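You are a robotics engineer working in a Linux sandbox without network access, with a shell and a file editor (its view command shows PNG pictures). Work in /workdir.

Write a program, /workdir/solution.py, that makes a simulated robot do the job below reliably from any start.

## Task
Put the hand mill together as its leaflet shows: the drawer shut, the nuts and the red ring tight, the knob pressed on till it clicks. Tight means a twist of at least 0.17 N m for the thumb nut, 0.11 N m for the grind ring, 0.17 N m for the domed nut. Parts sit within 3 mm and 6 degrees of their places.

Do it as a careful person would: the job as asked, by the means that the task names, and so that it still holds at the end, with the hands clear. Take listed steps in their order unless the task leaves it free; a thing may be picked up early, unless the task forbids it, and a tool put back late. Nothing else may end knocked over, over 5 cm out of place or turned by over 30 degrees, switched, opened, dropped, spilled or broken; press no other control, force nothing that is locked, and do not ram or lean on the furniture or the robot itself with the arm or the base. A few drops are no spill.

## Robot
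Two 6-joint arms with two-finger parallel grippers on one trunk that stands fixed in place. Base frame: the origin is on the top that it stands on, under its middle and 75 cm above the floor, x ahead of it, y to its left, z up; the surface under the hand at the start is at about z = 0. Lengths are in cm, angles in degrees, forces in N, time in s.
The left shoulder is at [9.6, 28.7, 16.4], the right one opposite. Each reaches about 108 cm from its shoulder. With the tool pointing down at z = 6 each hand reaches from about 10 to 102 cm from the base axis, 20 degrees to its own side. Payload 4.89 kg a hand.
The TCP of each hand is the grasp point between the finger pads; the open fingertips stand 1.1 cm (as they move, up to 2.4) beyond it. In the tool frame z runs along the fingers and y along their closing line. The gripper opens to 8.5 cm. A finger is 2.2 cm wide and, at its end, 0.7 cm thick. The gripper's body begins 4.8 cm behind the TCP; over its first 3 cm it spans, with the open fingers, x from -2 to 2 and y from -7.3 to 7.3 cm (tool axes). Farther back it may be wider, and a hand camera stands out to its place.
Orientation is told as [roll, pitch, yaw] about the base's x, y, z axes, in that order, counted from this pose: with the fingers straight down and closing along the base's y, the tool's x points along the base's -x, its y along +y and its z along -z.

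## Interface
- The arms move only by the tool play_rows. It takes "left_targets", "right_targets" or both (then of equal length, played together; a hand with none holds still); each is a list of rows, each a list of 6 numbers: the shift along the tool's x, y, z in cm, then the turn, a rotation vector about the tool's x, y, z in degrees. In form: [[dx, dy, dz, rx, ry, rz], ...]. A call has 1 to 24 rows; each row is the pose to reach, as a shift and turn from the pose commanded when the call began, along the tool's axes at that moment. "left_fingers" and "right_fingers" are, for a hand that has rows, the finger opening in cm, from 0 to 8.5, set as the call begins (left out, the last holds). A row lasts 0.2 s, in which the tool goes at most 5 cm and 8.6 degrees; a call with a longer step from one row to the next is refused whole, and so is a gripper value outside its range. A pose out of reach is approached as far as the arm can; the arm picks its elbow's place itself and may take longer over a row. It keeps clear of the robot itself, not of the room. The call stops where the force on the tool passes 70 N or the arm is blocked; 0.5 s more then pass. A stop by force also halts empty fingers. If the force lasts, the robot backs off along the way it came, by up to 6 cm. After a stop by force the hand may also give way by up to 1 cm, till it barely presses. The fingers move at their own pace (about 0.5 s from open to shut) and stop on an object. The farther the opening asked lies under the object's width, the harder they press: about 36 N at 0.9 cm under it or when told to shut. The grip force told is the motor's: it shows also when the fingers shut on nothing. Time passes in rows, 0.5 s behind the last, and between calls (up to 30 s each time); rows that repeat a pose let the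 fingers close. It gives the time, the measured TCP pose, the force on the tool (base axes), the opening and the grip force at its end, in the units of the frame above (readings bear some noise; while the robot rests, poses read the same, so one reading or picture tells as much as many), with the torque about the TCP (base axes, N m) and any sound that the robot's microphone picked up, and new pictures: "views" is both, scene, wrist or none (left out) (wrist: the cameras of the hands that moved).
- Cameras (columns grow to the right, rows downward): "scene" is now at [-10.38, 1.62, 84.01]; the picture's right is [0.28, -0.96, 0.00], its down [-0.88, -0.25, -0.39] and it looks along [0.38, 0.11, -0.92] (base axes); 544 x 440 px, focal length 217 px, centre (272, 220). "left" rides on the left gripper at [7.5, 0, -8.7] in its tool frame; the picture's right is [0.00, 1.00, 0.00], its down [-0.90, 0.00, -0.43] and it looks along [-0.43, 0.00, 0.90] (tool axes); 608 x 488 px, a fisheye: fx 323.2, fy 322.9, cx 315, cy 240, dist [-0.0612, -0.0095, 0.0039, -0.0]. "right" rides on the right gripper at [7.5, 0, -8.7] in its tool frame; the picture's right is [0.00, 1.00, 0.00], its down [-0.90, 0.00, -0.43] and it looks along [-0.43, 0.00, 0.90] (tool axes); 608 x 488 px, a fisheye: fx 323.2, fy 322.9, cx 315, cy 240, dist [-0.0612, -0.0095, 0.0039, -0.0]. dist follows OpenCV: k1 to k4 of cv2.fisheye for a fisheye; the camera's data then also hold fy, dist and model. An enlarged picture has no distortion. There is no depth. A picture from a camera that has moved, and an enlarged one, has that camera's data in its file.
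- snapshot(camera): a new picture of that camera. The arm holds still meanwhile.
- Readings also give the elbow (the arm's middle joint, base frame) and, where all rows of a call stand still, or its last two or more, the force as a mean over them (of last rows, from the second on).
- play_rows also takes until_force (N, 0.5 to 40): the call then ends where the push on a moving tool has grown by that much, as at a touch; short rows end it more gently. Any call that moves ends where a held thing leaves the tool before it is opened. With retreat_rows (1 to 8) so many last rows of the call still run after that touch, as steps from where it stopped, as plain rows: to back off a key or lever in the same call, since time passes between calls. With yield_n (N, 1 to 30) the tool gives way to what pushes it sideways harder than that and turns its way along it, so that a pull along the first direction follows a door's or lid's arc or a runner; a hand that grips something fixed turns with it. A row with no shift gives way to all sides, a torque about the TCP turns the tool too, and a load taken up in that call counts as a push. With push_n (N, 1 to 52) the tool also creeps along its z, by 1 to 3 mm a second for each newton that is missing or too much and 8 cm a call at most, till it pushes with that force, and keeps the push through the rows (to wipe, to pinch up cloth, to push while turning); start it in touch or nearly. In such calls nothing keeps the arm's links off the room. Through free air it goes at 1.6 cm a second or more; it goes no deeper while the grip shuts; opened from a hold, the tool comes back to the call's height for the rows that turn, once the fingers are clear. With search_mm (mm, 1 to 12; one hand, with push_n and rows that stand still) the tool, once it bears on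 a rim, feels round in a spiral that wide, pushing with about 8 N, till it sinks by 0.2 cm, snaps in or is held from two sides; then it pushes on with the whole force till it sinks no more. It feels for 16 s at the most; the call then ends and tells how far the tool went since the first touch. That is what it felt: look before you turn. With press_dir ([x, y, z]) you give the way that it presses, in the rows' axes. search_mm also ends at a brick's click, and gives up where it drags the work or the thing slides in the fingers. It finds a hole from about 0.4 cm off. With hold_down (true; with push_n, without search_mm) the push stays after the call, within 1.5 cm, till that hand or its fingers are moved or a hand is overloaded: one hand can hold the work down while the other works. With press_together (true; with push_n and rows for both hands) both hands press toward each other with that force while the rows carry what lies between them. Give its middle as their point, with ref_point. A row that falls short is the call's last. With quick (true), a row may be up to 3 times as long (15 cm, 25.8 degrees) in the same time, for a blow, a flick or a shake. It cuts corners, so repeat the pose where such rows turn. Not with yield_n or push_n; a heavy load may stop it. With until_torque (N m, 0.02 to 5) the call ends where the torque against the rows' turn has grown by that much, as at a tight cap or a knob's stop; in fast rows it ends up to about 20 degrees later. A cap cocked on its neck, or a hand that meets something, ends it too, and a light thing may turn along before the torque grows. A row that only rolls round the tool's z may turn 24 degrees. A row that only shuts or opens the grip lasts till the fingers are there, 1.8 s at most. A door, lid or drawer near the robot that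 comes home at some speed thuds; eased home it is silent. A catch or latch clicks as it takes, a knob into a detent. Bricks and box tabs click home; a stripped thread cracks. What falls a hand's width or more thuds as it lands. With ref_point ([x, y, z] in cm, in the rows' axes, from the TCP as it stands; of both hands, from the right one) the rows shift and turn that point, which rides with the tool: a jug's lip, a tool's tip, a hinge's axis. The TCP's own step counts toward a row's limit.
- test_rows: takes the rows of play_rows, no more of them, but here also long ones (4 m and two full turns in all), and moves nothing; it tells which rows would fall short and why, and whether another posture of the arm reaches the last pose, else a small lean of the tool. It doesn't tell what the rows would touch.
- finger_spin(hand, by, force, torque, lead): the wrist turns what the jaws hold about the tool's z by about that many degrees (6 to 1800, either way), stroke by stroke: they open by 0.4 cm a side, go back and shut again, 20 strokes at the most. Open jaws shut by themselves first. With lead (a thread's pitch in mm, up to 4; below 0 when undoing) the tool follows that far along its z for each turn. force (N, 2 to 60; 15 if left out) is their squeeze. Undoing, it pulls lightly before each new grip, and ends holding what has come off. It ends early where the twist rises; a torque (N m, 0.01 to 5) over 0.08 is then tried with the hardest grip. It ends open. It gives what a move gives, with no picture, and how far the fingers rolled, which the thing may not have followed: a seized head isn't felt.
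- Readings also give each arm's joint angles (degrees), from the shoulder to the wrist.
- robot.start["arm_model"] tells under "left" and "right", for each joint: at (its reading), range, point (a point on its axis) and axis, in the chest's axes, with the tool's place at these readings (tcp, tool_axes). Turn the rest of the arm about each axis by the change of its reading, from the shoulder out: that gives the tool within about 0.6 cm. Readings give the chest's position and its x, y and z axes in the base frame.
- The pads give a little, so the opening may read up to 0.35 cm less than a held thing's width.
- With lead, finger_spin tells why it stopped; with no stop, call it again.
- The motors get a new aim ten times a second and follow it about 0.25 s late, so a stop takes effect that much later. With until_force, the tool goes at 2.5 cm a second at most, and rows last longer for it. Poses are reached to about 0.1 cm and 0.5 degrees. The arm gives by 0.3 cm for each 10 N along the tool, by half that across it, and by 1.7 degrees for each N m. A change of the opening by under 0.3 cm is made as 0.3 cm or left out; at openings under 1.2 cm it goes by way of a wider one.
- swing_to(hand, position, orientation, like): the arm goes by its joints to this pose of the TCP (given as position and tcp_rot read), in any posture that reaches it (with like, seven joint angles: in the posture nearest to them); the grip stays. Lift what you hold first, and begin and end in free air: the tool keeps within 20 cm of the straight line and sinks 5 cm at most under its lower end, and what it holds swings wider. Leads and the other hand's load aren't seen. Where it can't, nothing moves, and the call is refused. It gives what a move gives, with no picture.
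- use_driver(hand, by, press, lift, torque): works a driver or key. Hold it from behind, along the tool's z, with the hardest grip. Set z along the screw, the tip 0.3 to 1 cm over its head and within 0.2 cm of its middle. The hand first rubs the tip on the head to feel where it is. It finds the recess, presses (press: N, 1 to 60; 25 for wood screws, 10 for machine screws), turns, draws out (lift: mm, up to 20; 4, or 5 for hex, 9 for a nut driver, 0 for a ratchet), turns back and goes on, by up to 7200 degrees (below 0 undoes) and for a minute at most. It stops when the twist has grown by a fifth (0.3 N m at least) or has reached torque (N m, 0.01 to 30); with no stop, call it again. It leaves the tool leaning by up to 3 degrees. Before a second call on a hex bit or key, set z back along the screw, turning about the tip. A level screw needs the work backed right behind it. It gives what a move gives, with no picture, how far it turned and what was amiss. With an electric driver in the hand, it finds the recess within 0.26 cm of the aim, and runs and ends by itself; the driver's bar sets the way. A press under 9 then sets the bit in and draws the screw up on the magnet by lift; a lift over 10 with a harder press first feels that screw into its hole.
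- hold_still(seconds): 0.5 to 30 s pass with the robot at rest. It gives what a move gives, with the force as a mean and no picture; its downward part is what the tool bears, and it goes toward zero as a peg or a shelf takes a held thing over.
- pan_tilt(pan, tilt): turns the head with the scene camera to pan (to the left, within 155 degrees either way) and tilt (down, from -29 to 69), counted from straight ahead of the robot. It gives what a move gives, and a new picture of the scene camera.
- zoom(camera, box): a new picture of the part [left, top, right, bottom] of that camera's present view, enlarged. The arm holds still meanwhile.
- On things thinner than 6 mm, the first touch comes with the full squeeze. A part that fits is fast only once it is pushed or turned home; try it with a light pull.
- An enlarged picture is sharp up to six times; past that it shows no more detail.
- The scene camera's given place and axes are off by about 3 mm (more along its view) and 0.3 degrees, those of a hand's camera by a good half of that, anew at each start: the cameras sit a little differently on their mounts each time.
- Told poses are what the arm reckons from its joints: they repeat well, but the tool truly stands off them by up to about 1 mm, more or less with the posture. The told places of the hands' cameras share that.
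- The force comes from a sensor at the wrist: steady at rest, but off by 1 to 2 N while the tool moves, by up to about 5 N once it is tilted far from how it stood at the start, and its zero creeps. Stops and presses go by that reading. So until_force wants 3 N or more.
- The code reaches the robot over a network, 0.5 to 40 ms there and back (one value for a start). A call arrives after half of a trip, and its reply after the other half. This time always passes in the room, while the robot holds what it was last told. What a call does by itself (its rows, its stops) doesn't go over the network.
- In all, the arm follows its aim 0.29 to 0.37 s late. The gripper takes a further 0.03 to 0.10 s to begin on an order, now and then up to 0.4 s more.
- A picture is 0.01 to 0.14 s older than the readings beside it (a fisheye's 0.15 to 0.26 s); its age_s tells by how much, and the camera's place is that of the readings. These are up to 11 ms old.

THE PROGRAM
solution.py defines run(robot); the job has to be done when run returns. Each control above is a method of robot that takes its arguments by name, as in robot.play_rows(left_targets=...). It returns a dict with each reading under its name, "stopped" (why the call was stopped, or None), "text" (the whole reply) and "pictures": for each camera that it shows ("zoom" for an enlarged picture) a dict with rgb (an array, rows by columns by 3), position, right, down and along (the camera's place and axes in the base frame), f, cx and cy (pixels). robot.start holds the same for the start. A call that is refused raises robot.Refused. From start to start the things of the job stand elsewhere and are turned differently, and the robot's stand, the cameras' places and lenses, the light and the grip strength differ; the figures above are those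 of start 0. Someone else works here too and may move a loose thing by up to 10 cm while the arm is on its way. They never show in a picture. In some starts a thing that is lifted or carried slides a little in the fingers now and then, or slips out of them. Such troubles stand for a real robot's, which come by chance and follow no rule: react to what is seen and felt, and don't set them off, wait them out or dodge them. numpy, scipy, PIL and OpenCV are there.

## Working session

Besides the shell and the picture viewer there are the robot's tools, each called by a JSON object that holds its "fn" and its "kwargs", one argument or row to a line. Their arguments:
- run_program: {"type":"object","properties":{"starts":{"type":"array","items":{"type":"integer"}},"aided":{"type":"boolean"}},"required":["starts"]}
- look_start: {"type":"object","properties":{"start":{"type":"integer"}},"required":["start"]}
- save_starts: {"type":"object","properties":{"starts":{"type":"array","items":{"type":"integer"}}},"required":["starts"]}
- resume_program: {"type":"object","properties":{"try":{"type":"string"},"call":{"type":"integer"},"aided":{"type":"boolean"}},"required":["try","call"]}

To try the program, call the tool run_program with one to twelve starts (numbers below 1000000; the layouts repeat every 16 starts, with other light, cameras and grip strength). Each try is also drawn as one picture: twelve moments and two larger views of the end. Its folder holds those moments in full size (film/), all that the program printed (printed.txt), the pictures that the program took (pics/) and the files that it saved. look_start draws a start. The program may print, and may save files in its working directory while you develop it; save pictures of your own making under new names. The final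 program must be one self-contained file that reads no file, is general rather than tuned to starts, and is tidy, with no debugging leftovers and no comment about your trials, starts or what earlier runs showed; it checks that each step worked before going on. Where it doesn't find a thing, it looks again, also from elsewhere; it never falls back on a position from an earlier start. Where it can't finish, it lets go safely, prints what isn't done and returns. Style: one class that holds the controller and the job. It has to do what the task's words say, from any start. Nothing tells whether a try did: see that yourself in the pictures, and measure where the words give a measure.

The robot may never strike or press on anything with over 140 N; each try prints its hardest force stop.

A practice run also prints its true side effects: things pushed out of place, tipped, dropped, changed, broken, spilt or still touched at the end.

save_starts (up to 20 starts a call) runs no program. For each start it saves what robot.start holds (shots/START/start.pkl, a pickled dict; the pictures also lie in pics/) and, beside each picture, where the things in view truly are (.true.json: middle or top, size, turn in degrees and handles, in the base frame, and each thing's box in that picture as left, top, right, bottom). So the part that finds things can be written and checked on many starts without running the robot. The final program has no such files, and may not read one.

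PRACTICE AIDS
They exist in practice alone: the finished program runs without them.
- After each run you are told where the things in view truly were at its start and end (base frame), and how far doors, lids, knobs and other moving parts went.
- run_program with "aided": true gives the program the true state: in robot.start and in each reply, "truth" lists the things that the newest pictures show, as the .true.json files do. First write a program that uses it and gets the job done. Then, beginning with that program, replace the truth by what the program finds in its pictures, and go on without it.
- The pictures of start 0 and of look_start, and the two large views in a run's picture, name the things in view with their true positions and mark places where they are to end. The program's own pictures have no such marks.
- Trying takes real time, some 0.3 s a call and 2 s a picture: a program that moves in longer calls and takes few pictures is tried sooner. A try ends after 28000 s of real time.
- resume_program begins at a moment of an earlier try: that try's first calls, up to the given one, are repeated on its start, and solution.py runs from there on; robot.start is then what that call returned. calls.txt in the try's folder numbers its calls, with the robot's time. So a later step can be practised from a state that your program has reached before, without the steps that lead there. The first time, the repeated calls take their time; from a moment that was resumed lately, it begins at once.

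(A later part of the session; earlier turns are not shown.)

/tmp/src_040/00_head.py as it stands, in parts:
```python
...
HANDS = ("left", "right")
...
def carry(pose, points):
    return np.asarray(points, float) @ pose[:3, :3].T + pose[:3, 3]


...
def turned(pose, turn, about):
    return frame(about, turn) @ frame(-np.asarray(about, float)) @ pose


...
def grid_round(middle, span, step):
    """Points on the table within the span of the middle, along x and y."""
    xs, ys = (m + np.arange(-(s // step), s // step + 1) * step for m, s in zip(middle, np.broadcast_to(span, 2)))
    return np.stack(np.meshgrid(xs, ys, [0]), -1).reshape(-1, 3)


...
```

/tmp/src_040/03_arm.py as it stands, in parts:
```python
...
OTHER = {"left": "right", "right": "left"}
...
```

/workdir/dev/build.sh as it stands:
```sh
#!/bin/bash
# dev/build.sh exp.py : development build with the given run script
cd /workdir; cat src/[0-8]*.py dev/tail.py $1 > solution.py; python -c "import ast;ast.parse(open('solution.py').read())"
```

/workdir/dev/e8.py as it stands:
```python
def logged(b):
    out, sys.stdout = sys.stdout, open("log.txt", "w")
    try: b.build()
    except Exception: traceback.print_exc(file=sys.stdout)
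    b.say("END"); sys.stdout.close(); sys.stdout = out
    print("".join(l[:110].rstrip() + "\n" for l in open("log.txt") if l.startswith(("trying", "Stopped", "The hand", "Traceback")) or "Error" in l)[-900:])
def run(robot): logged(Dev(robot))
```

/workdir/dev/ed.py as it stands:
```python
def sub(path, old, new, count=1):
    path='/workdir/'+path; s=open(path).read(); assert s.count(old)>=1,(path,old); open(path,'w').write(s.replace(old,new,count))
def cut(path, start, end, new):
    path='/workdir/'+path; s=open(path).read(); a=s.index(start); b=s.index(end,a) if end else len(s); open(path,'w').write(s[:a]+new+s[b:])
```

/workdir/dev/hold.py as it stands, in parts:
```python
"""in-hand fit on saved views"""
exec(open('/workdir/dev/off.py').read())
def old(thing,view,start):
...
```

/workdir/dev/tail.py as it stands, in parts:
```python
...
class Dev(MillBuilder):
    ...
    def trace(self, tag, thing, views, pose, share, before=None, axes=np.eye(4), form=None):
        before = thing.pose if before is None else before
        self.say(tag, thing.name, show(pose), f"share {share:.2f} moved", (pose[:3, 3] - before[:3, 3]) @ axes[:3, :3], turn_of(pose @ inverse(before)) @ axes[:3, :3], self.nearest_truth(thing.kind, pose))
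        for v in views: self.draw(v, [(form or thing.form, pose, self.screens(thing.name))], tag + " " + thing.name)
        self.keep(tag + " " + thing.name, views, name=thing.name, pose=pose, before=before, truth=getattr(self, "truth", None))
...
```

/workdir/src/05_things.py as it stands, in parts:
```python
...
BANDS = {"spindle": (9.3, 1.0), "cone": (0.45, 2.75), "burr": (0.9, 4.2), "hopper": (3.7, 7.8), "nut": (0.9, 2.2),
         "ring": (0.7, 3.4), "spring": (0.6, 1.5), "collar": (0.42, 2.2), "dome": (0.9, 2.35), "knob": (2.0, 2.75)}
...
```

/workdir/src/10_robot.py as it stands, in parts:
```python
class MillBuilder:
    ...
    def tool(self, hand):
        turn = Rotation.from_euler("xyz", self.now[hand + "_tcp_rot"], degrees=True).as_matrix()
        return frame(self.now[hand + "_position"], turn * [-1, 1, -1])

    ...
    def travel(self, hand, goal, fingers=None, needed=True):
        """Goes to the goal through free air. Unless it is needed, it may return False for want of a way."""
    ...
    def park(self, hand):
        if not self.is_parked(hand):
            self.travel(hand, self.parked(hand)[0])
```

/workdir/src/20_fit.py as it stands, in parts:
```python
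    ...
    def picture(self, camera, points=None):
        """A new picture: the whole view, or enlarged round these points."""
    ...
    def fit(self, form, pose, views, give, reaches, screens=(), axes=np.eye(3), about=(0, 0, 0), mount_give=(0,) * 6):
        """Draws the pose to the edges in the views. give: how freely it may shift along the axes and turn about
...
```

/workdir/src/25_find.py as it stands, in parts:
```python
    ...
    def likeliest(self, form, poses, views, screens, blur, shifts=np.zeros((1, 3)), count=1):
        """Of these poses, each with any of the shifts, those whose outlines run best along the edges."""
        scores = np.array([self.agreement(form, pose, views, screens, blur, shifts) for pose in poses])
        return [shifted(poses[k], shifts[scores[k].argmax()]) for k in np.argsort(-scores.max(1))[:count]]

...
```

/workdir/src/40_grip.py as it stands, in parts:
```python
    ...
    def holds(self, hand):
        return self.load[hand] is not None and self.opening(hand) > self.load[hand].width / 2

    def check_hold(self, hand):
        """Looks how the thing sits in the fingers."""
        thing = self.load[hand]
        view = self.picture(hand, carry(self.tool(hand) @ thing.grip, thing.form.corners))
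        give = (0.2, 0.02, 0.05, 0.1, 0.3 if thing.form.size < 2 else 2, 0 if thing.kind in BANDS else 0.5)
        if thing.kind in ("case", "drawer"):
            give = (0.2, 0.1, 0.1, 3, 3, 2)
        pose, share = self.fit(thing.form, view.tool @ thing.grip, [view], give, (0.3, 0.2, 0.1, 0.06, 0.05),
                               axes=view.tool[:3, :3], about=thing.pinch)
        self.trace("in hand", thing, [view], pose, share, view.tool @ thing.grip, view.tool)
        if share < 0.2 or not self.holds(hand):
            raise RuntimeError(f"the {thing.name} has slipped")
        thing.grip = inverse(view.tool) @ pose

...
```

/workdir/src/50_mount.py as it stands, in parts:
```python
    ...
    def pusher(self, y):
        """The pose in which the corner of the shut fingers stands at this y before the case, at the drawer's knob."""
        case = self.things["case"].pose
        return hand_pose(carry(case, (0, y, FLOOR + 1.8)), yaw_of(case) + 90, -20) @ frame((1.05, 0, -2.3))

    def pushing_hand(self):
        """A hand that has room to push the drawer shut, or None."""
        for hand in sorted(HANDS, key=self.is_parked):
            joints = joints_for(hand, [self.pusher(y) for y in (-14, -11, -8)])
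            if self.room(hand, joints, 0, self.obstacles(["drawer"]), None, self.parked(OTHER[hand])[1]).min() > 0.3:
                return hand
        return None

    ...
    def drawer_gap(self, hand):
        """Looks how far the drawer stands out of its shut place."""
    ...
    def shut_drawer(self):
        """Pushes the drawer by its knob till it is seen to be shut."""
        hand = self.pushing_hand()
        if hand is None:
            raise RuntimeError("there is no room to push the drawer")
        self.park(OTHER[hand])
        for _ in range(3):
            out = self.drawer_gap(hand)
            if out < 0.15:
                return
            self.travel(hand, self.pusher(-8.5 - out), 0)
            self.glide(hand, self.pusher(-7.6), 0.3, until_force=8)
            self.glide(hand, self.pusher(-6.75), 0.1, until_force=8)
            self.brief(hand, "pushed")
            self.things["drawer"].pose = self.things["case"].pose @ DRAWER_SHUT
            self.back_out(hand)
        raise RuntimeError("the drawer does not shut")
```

```bash
cd /workdir && cat src/05_things.py; grep -n "^def \|^[A-Z_, ]* = " src/00_head.py src/03_arm.py | cut -c1-150
```

```text
# ------------------------------------------------------------------ the things
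# Each part's origin is the middle of its underside. The case opens toward its -y, its posts stand on its x axis.
POST, CRANK_ARM, BOARD_TOP = 5.3, 7.5, 1.4
FLOOR, BUSHING, DECK, POST_TOP, POST_TIP, SPINDLE_TIP = 0.98, 6.4, 7.2, 11.8, 13.72, 18.2
SPINDLE_STAND = frame((8.0, 5.5, 0.4))
SHAPES = {
    "case": shape(
        block("walnut", (-6.4, 6.4), (-6.4, 6.4), (0, FLOOR)),
        block("walnut", (-5.4, -4.63), (-5.4, 5.4), (FLOOR, 6.2)),
        block("walnut", (4.63, 5.4), (-5.4, 5.4), (FLOOR, 6.2)),
        block("walnut", (-4.63, 4.63), (4.63, 5.4), (FLOOR, 6.2)),
        block("walnut", (-4.63, 4.63), (-5.4, -4.63), (4.9, 6.2)),
        block("walnut", (-6.4, 6.4), (-6.4, 6.4), (6.2, DECK), [(0, 0, 2.24)]),
        *(lathe("brass", [(DECK, 0.6), (POST_TOP, 0.6)], at=(x, 0, 0)) for x in (-POST, POST)),
        *(lathe("steel", [(POST_TOP, 0.29), (13.6, 0.29), (POST_TIP, 0.2)], at=(x, 0, 0)) for x in (-POST, POST))),
    "drawer": shape(
        block("beech", (-4.13, 4.13), (-4.27, 4.5), (0, 0.42)),
        block("beech", (-4.51, -4.13), (-4.27, 4.85), (0, 3.42)),
        block("beech", (4.13, 4.51), (-4.27, 4.85), (0, 3.42)),
        block("beech", (-4.13, 4.13), (4.5, 4.85), (0, 3.42)),
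        block("beech", (-4.51, 4.51), (-4.85, -4.27), (0, 3.78)),
        lathe("brass", [(4.85, 0.24), (5.9, 0.24)], at=(0, 0, 2.02), turn=90 * X),
        lathe("brass", [(5.9, 0.79), (6.65, 0.79)], at=(0, 0, 2.02), turn=90 * X)),
    "spindle": shape(
        lathe("steel", [(0, 0.42), (0.1, 0.5), (1.0, 0.5)]),
        lathe("steel", [(1.0, 0.8), (1.2, 0.8)]),
        lathe("steel", [(1.2, 0.5), (10.9, 0.5)]),
        block("steel", (-0.35, 0.35), (-0.35, 0.35), (10.9, 11.6)),
        lathe("steel", [(11.6, 0.29), (12.65, 0.29), (12.8, 0.2)])),
    "cone": shape(lathe("ivory", [(0, 1.37), (0.86, 1.29), (1.8, 0.86)], (0.62, 0.53))),
    "burr": shape(lathe("black", [(0, 2.08), (1.8, 2.08)], (1.585, 1.69))),
    "hopper": shape(
        lathe("copper", [(0, 2.45), (1.0, 2.45)], (2.15, 0)),
        lathe("copper", [(1.0, 2.4), (3.2, 3.88), (4.2, 3.88)], (0, 3.7))),
    "bridge": shape(
        block("black", (-6.3, 6.3), (-1.2, 1.2), (0, 0.79), [(-POST, 0, 0.355), (POST, 0, 0.355), (0, 0, 0.53)]),
        lathe("steel", [(0.79, 0.825), (1.8, 0.825)], (0, 0.53))),
    "nut": shape(
        lathe("brass", [(0, 0.7), (0.42, 0.7)], (0.39, 0)),
        lathe("brass", [(0.42, 1.06), (1.4, 1.06)], (0, 0.33))),
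    "ring": shape(lathe("red", [(0, 1.675), (1.4, 1.675)], (1.01, 0.55))),
    "spring": shape(lathe("steel", [(0, 0.74), (1.2, 0.74)], (0.6, 0.6))),
    "collar": shape(lathe("white", [(0, 1.1), (0.82, 1.1)], (0.55, 0.55))),
    "crank": shape(
        lathe("black", [(0, 1.0), (0.78, 1.0)]),
        block("black", (0.8, 7.0), (-0.58, 0.58), (0, 0.78)),
        lathe("black", [(0, 0.8), (0.78, 0.8)], at=(CRANK_ARM, 0, 0)),
        lathe("steel", [(0.78, 0.3), (2.1, 0.3), (2.2, 0.22)], at=(CRANK_ARM, 0, 0)),
        block("black", (-0.374, 0.374), (-0.374, 0.374), (0, 0.78))),
    "dome": shape(
        lathe("steel", [(0, 0.7), (0.47, 0.7)], (0.39, 0)),
        lathe("steel", [(0.47, 1.17), (1.32, 1.17), (1.55, 0.75), (1.7, 0.25)])),
    "knob": shape(lathe("walnut", [(0, 0.9), (1.5, 1.32), (2.45, 1.36), (2.8, 0.9), (3.0, 0.3)], (0.38, 0))),
    "board": shape(
        block("beech", (-10.75, 10.75), (-8.5, 8.5), (0, BOARD_TOP)),
        *(lathe("beech", [(BOARD_TOP, r), (2.1, r)], at=(x, y, 0))
          for x, y, r in ((-2.7, 5.5, 0.45), (2.7, 5.5, 0.42), (-8.05, -6.0, 0.28)))),
    "leaflet": shape(block("paper", (-15.25, 15.25), (-21, 21), (0, 0.1))),
}
# Where the fingers hold a round part: the height, and the width there.
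BANDS = {"spindle": (9.3, 1.0), "cone": (0.45, 2.75), "burr": (0.9, 4.2), "hopper": (3.7, 7.8), "nut": (0.9, 2.2),
         "ring": (0.7, 3.4), "spring": (0.6, 1.5), "collar": (0.42, 2.2), "dome": (0.9, 2.35), "knob": (2.0, 2.75)}
# The parts in the leaflet's order: where each sits along the case's x, the height of its seat, how far above
# the seat it may come to rest when it is put on, and the height of the tip or hole that it has to find.
PLACES = {"spindle": (0, 5.4, 0, BUSHING), "cone": (0, 6.6, 0.5, SPINDLE_TIP), "burr": (0, 6.6, 0.1, SPINDLE_TIP),
          "hopper": (0, 7.6, 0, SPINDLE_TIP), "bridge": (0, POST_TOP, 0, SPINDLE_TIP),
          "first nut": (POST, 12.6, 0.6, POST_TIP), "second nut": (-POST, 12.6, 0.6, POST_TIP),
          "ring": (0, 12.7, 0.4, SPINDLE_TIP), "spring": (0, 14.1, 0, SPINDLE_TIP), "collar": (0, 15.25, 0, SPINDLE_TIP),
          "crank": (0, 16.25, 0.05, SPINDLE_TIP), "dome": (0, 17.0, 0.6, SPINDLE_TIP), "knob": (CRANK_ARM, 17.0, 0, 18.4)}
DRAWER_SHUT = frame((0, -0.28, FLOOR))
# The pitch of each thread, and the twist in N m that counts as tight.
THREADS = {"nut": (0.1, 0.17), "ring": (0.15, 0.11), "dome": (0.1, 0.17)}
MAKESHIFT = 2.0
REVERSIBLE = ("spring", "collar")
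# The parts in the order of search, the most striking first, with the agreement of edges to be expected of each.
CLARITY = {"spindle": 0.5, "drawer": 1.6, "hopper": 1.5, "ring": 1.0, "bridge": 0.9, "crank": 0.7, "burr": 1.3, "knob": 0.55,
           "first nut": 0.7, "second nut": 0.7, "collar": 1.2, "cone": 0.9, "dome": 0.55, "spring": 0.75}

# Colours against the table's: the logs of red / green, green / blue and brightness, then how much each varies.
PAINTS = {"walnut": (0.35, 0.27, -0.7, 0.09, 0.1, 0.6), "beech": (0.25, 0.4, -0.1, 0.08, 0.1, 0.5),
          "brass": (0.26, 0.9, -0.3, 0.14, 0.3, 0.8), "red": (0.9, 0.06, -0.4, 0.28, 0.16, 0.7),
          "copper": (0.55, 0.42, -0.7, 0.18, 0.22, 1.0), "paper": (0.03, 0.05, 0.7, 0.09, 0.1, 0.35),
          "ivory": (0.04, 0.08, 0.2, 0.08, 0.09, 0.5), "white": (0.02, 0.03, 0.45, 0.08, 0.08, 0.5),
          "steel": (0.02, 0.03, 0.1, 0.14, 0.18, 0.7), "black": (0.02, 0, -1.1, 0.12, 0.12, 0.55)}


@functools.cache
def tilts_of(kind):
    """The ways a thing may lie, as rotation vectors, the usual one first. A round part may lie on any side
    of its outline, or lean on something."""
    if kind in BANDS and kind != "spindle":
        corners = SHAPES[kind].corners
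        outline = ConvexHull(corners[np.abs(corners[:, 1]) < 1e-6][:, [0, 2]])
        sides = {round(angle(-row[:2], (0, 1))) for row in outline.equations} - {0, 180}
        leans = [tilt for tilt in (20, 40, 62, 140) if all(abs(tilt - side) > 9 for side in sides)]
        return [(tilt, 0, 0) for tilt in (0, 180, *sides, *leans) if tilt <= 90 or kind not in REVERSIBLE]
    tilts = {"leaflet": [-60 * Y], "spindle": [90 * X], "bridge": np.outer((0, 90, 165), X),
             "crank": [0 * X, 90 * X, -90 * X, 180 * unit([1, 0, 0.09])]}
    return [tuple(tilt) for tilt in tilts.get(kind, [0 * X])]


def resting(kind, tilt, yaw=0, place=(0, 0, 0)):
    """The pose with this tilt and yaw in which a thing lies on the place."""
    form, pose = SHAPES[kind], frame(turn=yaw * Z) @ frame(turn=tilt)
    return shifted(pose, np.subtract(place, [*carry(pose, form.middle)[:2], carry(pose, form.corners)[:, 2].min()]))


@functools.cache
def probes_of(kind, tilt):
    """Where to test colours: points of the skin with their normals and paints, then points just round the thing."""
    form, pose = SHAPES[kind], resting(kind, tilt)
    points, normals = carry(pose, form.skin[:, :3]), form.skin[:, 3:6] @ pose[:3, :3].T
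    weights = form.skin[:, 6] * (normals[:, 2] > -0.7) * (distance(form, pose, points + 0.05 * normals) > 0)
    for paint in set(form.paints):
        weights[form.paints == paint] /= weights[form.paints == paint].sum() ** 0.3
    random = np.random.default_rng(0)
    picks = random.choice(len(points), 70, p=weights / weights.sum())
    cloud, away = carry(pose, form.cloud), min(0.9 + 0.06 * form.size, 1.5)
    halo = random.choice(cloud, 4000) + away * heading(random.uniform(0, 360, 4000))
    halo = halo[np.argsort(-cKDTree(cloud[:, :2]).query(halo[:, :2])[0])[:40]]
    paints = [list(PAINTS).index(paint) for paint in [*form.paints[picks], *form.paints[[0] * len(halo)]]]
    return Record(points=np.vstack([points[picks], halo]) @ pose[:3, :3] + inverse(pose)[:3, 3],
                  normals=np.vstack([form.skin[picks, 3:6], np.tile(pose[2, :3], (len(halo), 1))]),
                  paints=np.array(paints), on=np.arange(len(paints)) < len(picks))


def bay_gaps(poses, points):
    """For each pose of the case: how far each point is from the case, and from the drawer's lane before it."""
    x, y, _ = np.moveaxis((points - poses[..., None, :3, 3]) @ poses[..., :3, :3], -1, 0)
    return np.array([np.maximum(abs(x), abs(y)) - 6.4, np.maximum(abs(x) - 4.5, abs(y + 12.5) - 6.1)])


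def kind_of(name):
    return name.split()[-1]


def new_thing(name, pose):
    """grip: its pose in the tool's axes while it is held; fitted: whether it sits on the mill."""
    return Record(name=name, kind=kind_of(name), form=SHAPES[kind_of(name)], pose=pose, grip=None, fitted=False)


def tilt_of(pose):
    return angle(pose[:3, 2], Z)


def tidied(kind, pose):
    """The same pose of a round part, with its x axis level and, if it is alike at both ends, its z axis upward."""
    if kind not in BANDS:
        return pose
    axis, middle = pose[:3, 2] * (-1 if kind in REVERSIBLE and pose[2, 2] < 0 else 1), SHAPES[kind].middle
    across = unit(np.cross(Z, axis) + 1e-9 * X)
    return frame(carry(pose, middle), np.column_stack([across, np.cross(axis, across), axis])) @ frame(-middle)


@functools.cache
def load_balls(kind):
    points, radius = thinned(SHAPES[kind].cloud, 70 if SHAPES[kind].size > 3 else 30)
    return np.column_stack([points, np.full(len(points), radius / 2)])


def likenesses(kind):
    """The turns that leave a part as it was."""
    turns = [frame(turn=yaw * Z) for yaw in range(0, 360, 15 if kind in BANDS else 180 if kind == "bridge" else 360)]
    return np.array(turns)


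@functools.cache
def grips_of(kind):
    """The ways to hold a part: the point between the pads, the width there, the tool's pose, and a cost.
    Those that cost MAKESHIFT or more only serve to set the part aside."""
    round_about = range(0, 360, 30)
    if kind in BANDS:
        height, width = BANDS[kind]
        spots = [(z * Z, 0, width, 0) for z in ((height, 6.5) if kind == "spindle" else [height])]
    elif kind == "case":
        spots = [((x, 0, 10.2), yaw, 1.18, 0) for x in (-POST, POST) for yaw in (90, 270)]
    elif kind == "drawer":
        spots = [((x, -2.8, 2.8), yaw, 0.38, 0) for x in (-4.32, 4.32) for yaw in (90, 270)]
        spots += [((0, y, 2.8), yaw, width, MAKESHIFT) for y, width in ((4.68, 0.35), (-4.56, 0.58)) for yaw in (0, 180)]
    elif kind == "bridge":
        spots = [((x, 0, 0.4), yaw, 2.4, 0.1 * abs(x)) for x in (0, 2.9, -2.9) for yaw in (0, 180)]
        spots += [(1.35 * Z, yaw, 1.65, MAKESHIFT) for yaw in round_about]
    else:
        spots = [((x, 0, 0.4), yaw, 1.16, 0.1 * (x - 2.6)) for x in (2.6, 4.0, 5.2) for yaw in (0, 180)]
        spots += [((x, 0, z), yaw, width, MAKESHIFT) for yaw in round_about
                  for x, z, width in ((0, 0.4, 2.0), (CRANK_ARM, 0.4, 1.6), (CRANK_ARM, 1.6, 0.6))]
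    grips = []
    for (point, yaw, width, cost), lean, depth, aside in itertools.product(
            spots, range(-180, 180, 15), (1.3, 0.9, 0.65, 0.45, 0.2, 0.05), (0, -0.55, 0.55)):
        if (lean % 180 or not aside) and (kind in BANDS or abs(lean) <= 45):
            pose = hand_pose(point, yaw, lean) @ frame((-aside, 0, depth - fingertip(width)))
            balls = placed(pose, gripper_balls(round(width, 1)))
            if kind in BANDS or (distance(SHAPES[kind], np.eye(4), balls[:, :3]) > balls[:, 3] - 0.12).all():
                grips.append(Record(point=np.array(point), width=width, lean=lean, pose=pose,
                                    cost=cost + (1.3 - depth) + abs(aside) / 2))
    return grips


src/00_head.py:15:X, Y, Z = np.eye(3)
src/00_head.py:16:HANDS = ("left", "right")
src/00_head.py:21:def unit(v):
src/00_head.py:26:def dot(a, b):
src/00_head.py:30:def frame(place=(0, 0, 0), turn=(0, 0, 0)):
src/00_head.py:38:def carry(pose, points):
src/00_head.py:42:def shifted(pose, by):
src/00_head.py:46:def turned(pose, turn, about):
src/00_head.py:50:def turn_of(pose):
src/00_head.py:54:def between(start, end, share):
src/00_head.py:59:def gap(one, two):
src/00_head.py:65:def line(start, end, step=4.0, turn=7.0):
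src/00_head.py:70:def yaw_of(pose):
src/00_head.py:74:def flat(pose, height=0.0):
src/00_head.py:79:def angle(a, b):
src/00_head.py:83:def wrap(degrees, period=360):
src/00_head.py:87:def heading(degrees):
src/00_head.py:92:def hand_pose(place, yaw, lean=0.0):
src/00_head.py:97:def project(view, points):
src/00_head.py:108:def sight(view, pixels):
src/00_head.py:118:def at_height(view, pixels, z):
src/00_head.py:123:def sample(image, pixels):
src/00_head.py:128:def grid_round(middle, span, step):
src/00_head.py:134:def ramp(value, low, high):
src/00_head.py:139:def solid(paint, corners, edges, skin, cloud, pose=np.eye(4)):
src/00_head.py:153:def spread(low, high, step):
src/00_head.py:158:def lathe(paint, profile, bores=(0, 0), at=(0, 0, 0), turn=(0, 0, 0)):
src/00_head.py:187:def block(paint, xs, ys, zs, holes=()):
src/00_head.py:212:def shape(*solids):
src/00_head.py:222:def thinned(points, count):
src/00_head.py:231:def distance(form, pose, points):
src/00_head.py:237:def hidden(form, pose, points, eye, margin=-0.015):
src/03_arm.py:3:SHOULDER = np.array([6.0, -42.0, 16.4])
src/03_arm.py:4:UPPER_ARM, FOREARM, WRIST_SIDE, WRIST_OUT, HAND_LENGTH = 42.5, 39.2, 13.4, 10.0, 24.2
src/03_arm.py:5:JOINT_RANGE = np.array([[-60, -80, 12, -60, 18, -170], [150, 100, 158, 265, 162, 170]])
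src/03_arm.py:6:SHOULDER_BALLS, UPPER_BALLS = 14, 22
src/03_arm.py:7:MIRROR = {"left": np.array([1, -1, 1, 1]), "right": np.ones(4)}
src/03_arm.py:8:HAND_CAMERA = frame((7.535, 0, -8.705), -25.5 * Y) @ frame(turn=90 * Z)
src/03_arm.py:11:def joints_for(hand, poses, slack=0):
src/03_arm.py:31:def arm_at(hand, joints):
src/03_arm.py:51:def looking_at(target, far, yaw, lean):
src/03_arm.py:56:def fingertip(opening):
src/03_arm.py:61:def row_of_balls(start, end, radius, xs=(0,)):
src/03_arm.py:67:def gripper_balls(opening):
src/03_arm.py:83:def placed(poses, balls):
src/03_arm.py:88:def apart(balls, others):
src/03_arm.py:94:def covers(balls, points, eye, margin):
src/03_arm.py:103:def behind(balls, points, eye, margin):
src/03_arm.py:107:def strain(joints):
src/03_arm.py:112:OTHER = {"left": "right", "right": "left"}
src/03_arm.py:113:BASES = np.array([[6, y, z, r] for y in (-42, 42) for z, r in ((2, 7.7), (8, 6.2), (14, 6.2), (19, 6.2))])
src/03_arm.py:114:MAST = np.array([[x, 0, z, 4.6 if z < 18 else 3.6] for x, z in np.linspace((1, 1), (-13, 81), 21)])
```

```bash
cd /workdir && python - <<'E'
import sys; sys.path.insert(0,'/workdir/dev')
from ed import *
s=open('src/40_grip.py').read()
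a=s.index('        view = self.picture(hand, carry(self.tool(hand) @ thing.grip, thing.form.corners))')
b=s.index('        if share < 0.2 or not self.holds(hand):')
s=s[:a]+'''        form, view = thing.form, self.picture(hand, carry(self.tool(hand) @ thing.grip, thing.form.corners))
        start, axes = view.tool @ thing.grip, view.tool[:3, :3]
        give = (0.2, 0.02, 0.05, 0.1, 0.3 if form.size < 2 else 3, 0 if thing.kind in BANDS else 0.5)
        if thing.kind in ("case", "drawer"):
            give = (0.2, 0.1, 0.1, 3, 3, 2)
        pose, share = self.fit(form, start, [view], give, (0.3, 0.2, 0.1, 0.06, 0.05), (), axes, thing.pinch)
        if form.size > 3:
            poses = [turned(start, turn * axes[:, 1], carry(start, thing.pinch)) for turn in range(-14, 15, 2)]
            rough, = self.likeliest(form, poses, [view], (), 0.03, grid_round((0, 0), 0.4, 0.08) @ axes.T[[0, 2, 1]])
            slid = self.fit(form, rough, [view], give, (0.1, 0.06, 0.05), (), axes, thing.pinch)
            pose, share = slid if slid[1] > share + 0.1 else (pose, share)
        self.trace("in hand", thing, [view], pose, share, start, view.tool)
'''+s[b:]
open('src/40_grip.py','w').write(s)
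E
python - <<'E'
import numpy as np
g=np.array([[1,2,0.]]); axes=np.random.rand(3,3)
print(g[:,[0,2,1]]@axes.T, g@axes.T[[0,2,1]])
E
cat dev/final.py; python dev/final.py; python -c "import solution"
```

```text
[[0.29411238 0.54311594 0.97701808]] [[0.29411238 0.54311594 0.97701808]]
"""builds the final solution.py"""
import glob,re,ast
text="".join(open(f).read() for f in sorted(glob.glob('/workdir/src/[0-8]*.py')))
rows=[r for r in text.splitlines() if not re.search(r"self\.(trace|say|brief|judge|keep|skip)\(|# dev$",r)]
text="\n".join(rows).rstrip()+"\n\n\ndef run(robot):\n    MillBuilder(robot).build()\n"
ast.parse(text)
open('/workdir/solution.py','w').write(text)
print(len(text.splitlines()),"lines; longest",max(map(len,text.splitlines())), "over 120:",sum(len(r)>120 for r in text.splitlines()))
1994 lines; longest 138 over 120: 41
```

{"fn": "run_program", "kwargs": {
  "starts": [80,88]
}}

```text
start 80: the program ran to its end; ended at 1466 s after 653 calls; force stops 0; side effects: none; picture: runs/043_start80/film.png
truly, at the start (base frame, cm): mill case middle [32.0, 9.6, 6.9], turned -90.0 degrees; grounds drawer middle [14.9, 19.7, 1.9], turned 104.0 degrees; mill spindle middle [40.3, -19.5, 6.8], turned -90.0 degrees; cone burr middle [47.2, 18.5, 0.9], turned -140.0 degrees; ring burr middle [37.9, 22.3, 0.9], turned 6.0 degrees; bean hopper middle [17.6, 33.6, 2.1], turned 178.0 degrees; bearing bridge middle [30.9, 36.1, 0.9], turned 14.0 degrees; mill spring middle [33.9, -5.8, 2.0], turned 103.0 degrees; spring collar middle [12.6, -14.9, 0.4], turned -154.0 degrees; mill crank middle [46.4, -14.7, 1.1], turned 82.0 degrees; thumb nut middle [43.5, 3.4, 0.7], turned 156.0 degrees; thumb nut middle [22.7, 0.6, 0.7], turned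 12.0 degrees; grind ring middle [21.1, -12.1, 0.7], turned -67.0 degrees; domed nut middle [51.6, -1.8, 0.9], turned 15.0 degrees; crank knob middle [28.8, -26.1, 1.5], turned 108.0 degrees; dispenser tap leaflet middle [64.2, -50.0, 13.3], turned -90.0 degrees
truly, at the end (base frame, cm): mill case middle [32.3, 9.7, 6.9], turned -91.0 degrees; grounds drawer middle [31.1, 9.7, 2.9], turned -91.0 degrees; mill spindle middle [32.3, 9.7, 11.8], turned -90.0 degrees; cone burr middle [32.4, 9.7, 7.5], turned -167.0 degrees; ring burr middle [32.3, 9.6, 7.5], turned -3.0 degrees; bean hopper middle [32.4, 9.6, 9.7], turned 160.0 degrees; bearing bridge middle [32.3, 9.7, 12.7], turned 90.0 degrees; mill spring middle [32.3, 9.7, 14.7], turned 118.0 degrees; spring collar middle [32.3, 9.7, 15.7], turned -123.0 degrees; mill crank middle [32.3, 6.0, 17.2], turned -91.0 degrees; thumb nut middle [32.4, 15.0, 13.3], turned 111.0 degrees; thumb nut middle [32.3, 4.4, 13.3], turned -4.0 degrees; grind ring middle [32.3, 9.7, 13.4], turned -33.0 degrees; domed nut middle [32.3, 9.7, 17.9], turned -33.0 degrees; crank knob middle [32.3, 2.1, 18.3], turned 108.0 degrees; hand mill leaflet middle [64.2, 13.0, 13.3], turned -90.0 degrees
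truly, parts that move: pizza box lid flap turns from 90 (shut) to 0 (open) degrees: 0 at the start, 0 to 0 on the way, 0 at the end
The hand mill is put together.

start 88: the program ran to its end; ended at 1673 s after 771 calls; force stops 0; side effects: none; picture: runs/043_start88/film.png
truly, at the start (base frame, cm): mill case middle [35.4, 8.8, 6.9], turned 70.0 degrees; grounds drawer middle [19.3, 28.0, 1.9], turned 148.0 degrees; mill spindle middle [40.4, -22.7, 6.8], turned -94.0 degrees; cone burr middle [44.4, -25.8, 1.5], turned -144.0 degrees; ring burr middle [38.8, 29.1, 0.9], turned -43.0 degrees; bean hopper middle [32.3, 38.6, 2.1], turned 91.0 degrees; bearing bridge middle [33.9, 47.9, 0.9], turned 179.0 degrees; mill spring middle [17.6, -4.5, 0.6], turned -144.0 degrees; spring collar middle [47.8, -1.8, 0.4], turned 101.0 degrees; mill crank middle [19.5, 4.2, 1.1], turned 135.0 degrees; thumb nut middle [30.3, -28.6, 0.7], turned -158.0 degrees; thumb nut middle [47.8, 8.8, 0.7], turned 82.0 degrees; grind ring middle [45.6, 24.3, 0.7], turned -3.0 degrees; domed nut middle [30.4, -16.4, 2.3], turned 61.0 degrees; crank knob middle [25.4, -17.9, 1.5], turned 43.0 degrees; hand mill leaflet middle [64.3, 6.8, 13.3], turned -90.0 degrees
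truly, at the end (base frame, cm): mill case middle [33.0, 9.7, 6.9], turned 111.0 degrees; grounds drawer middle [34.2, 10.1, 2.9], turned 111.0 degrees; mill spindle middle [33.0, 9.7, 11.8], turned 22.0 degrees; cone burr middle [33.1, 9.7, 7.5], turned 42.0 degrees; ring burr middle [33.1, 9.7, 7.5], turned -17.0 degrees; bean hopper middle [33.1, 9.7, 9.7], turned 69.0 degrees; bearing bridge middle [33.1, 9.7, 12.7], turned 112.0 degrees; mill spring middle [33.1, 9.7, 14.7], turned -125.0 degrees; spring collar middle [33.1, 9.7, 15.7], turned 129.0 degrees; mill crank middle [31.7, 13.1, 17.2], turned 112.0 degrees; thumb nut middle [31.1, 14.7, 13.3], turned -153.0 degrees; thumb nut middle [35.0, 4.8, 13.3], turned 54.0 degrees; grind ring middle [33.1, 9.7, 13.4], turned -20.0 degrees; domed nut middle [33.0, 9.7, 17.9], turned 126.0 degrees; crank knob middle [30.2, 16.8, 18.3], turned 134.0 degrees
truly, parts that move: pizza box lid flap turns from 90 (shut) to 0 (open) degrees: 0 at the start, 0 to 0 on the way, 0 at the end
trying again: the bridge does not go onto its place
trying again: the bridge did not come up
trying again: there is no room to push the drawer
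trying again: there is no room to push the drawer
trying again: there is no room to push the drawer
trying again: there is no room to push the drawer
trying again: there is no room to push the drawer
trying again: there is no room to push the drawer
trying again: there is no room to push the drawer
Stopped because there is no room to push the drawer. Not done: see that the drawer is shut.
```

View /workdir/runs/043_start88/film.png

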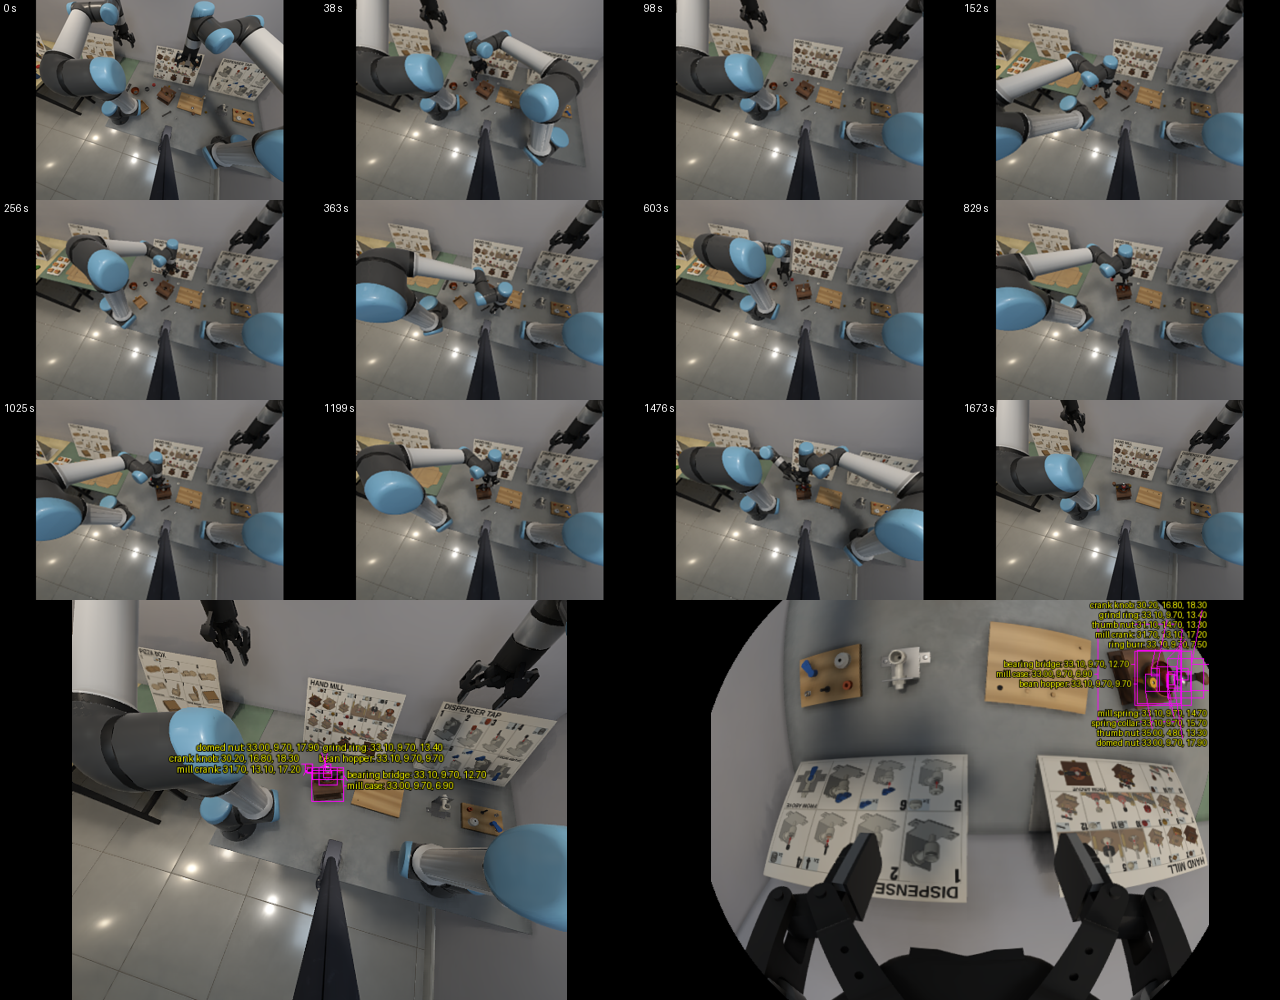

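```bash
cd /workdir && cp solution.py /tmp/final_043.py; ls runs/043_start88; ls runs/043_start88/pics | wc -l; sed -n 1,5p runs/043_start88/calls.txt | cut -c1-250; grep -n "search_mm\|push_n\|until_force" runs/043_start88/calls.txt | cut -c1-40 | head -5
```

```text
calls.txt
film
film.png
pics
printed.txt
solution.py
294
1 1.8 s play_rows
2 4.5 s play_rows
3 5.5 s pan_tilt
4 5.5 s snapshot
5 5.5 s snapshot
```

```bash
cd /workdir && python - <<'E'
s=open('src/50_mount.py').read()
a=s.index('        hand = self.pushing_hand()\n        if hand is None:')
b=s.index('            self.travel(hand, self.pusher(-8.5 - out), 0)')
s=s[:a]+'''        hand = self.pushing_hand() or min(HANDS, key=self.is_parked)
        self.park(OTHER[hand])
        for _ in range(3):
            out = self.drawer_gap(hand)
            if out < 0.15:
                return
            if self.pushing_hand() != hand:
                raise RuntimeError("there is no room to push the drawer")
'''+s[b:]
open('src/50_mount.py','w').write(s)
E
dev/build.sh dev/e8.py
```

```text
(no output)
```

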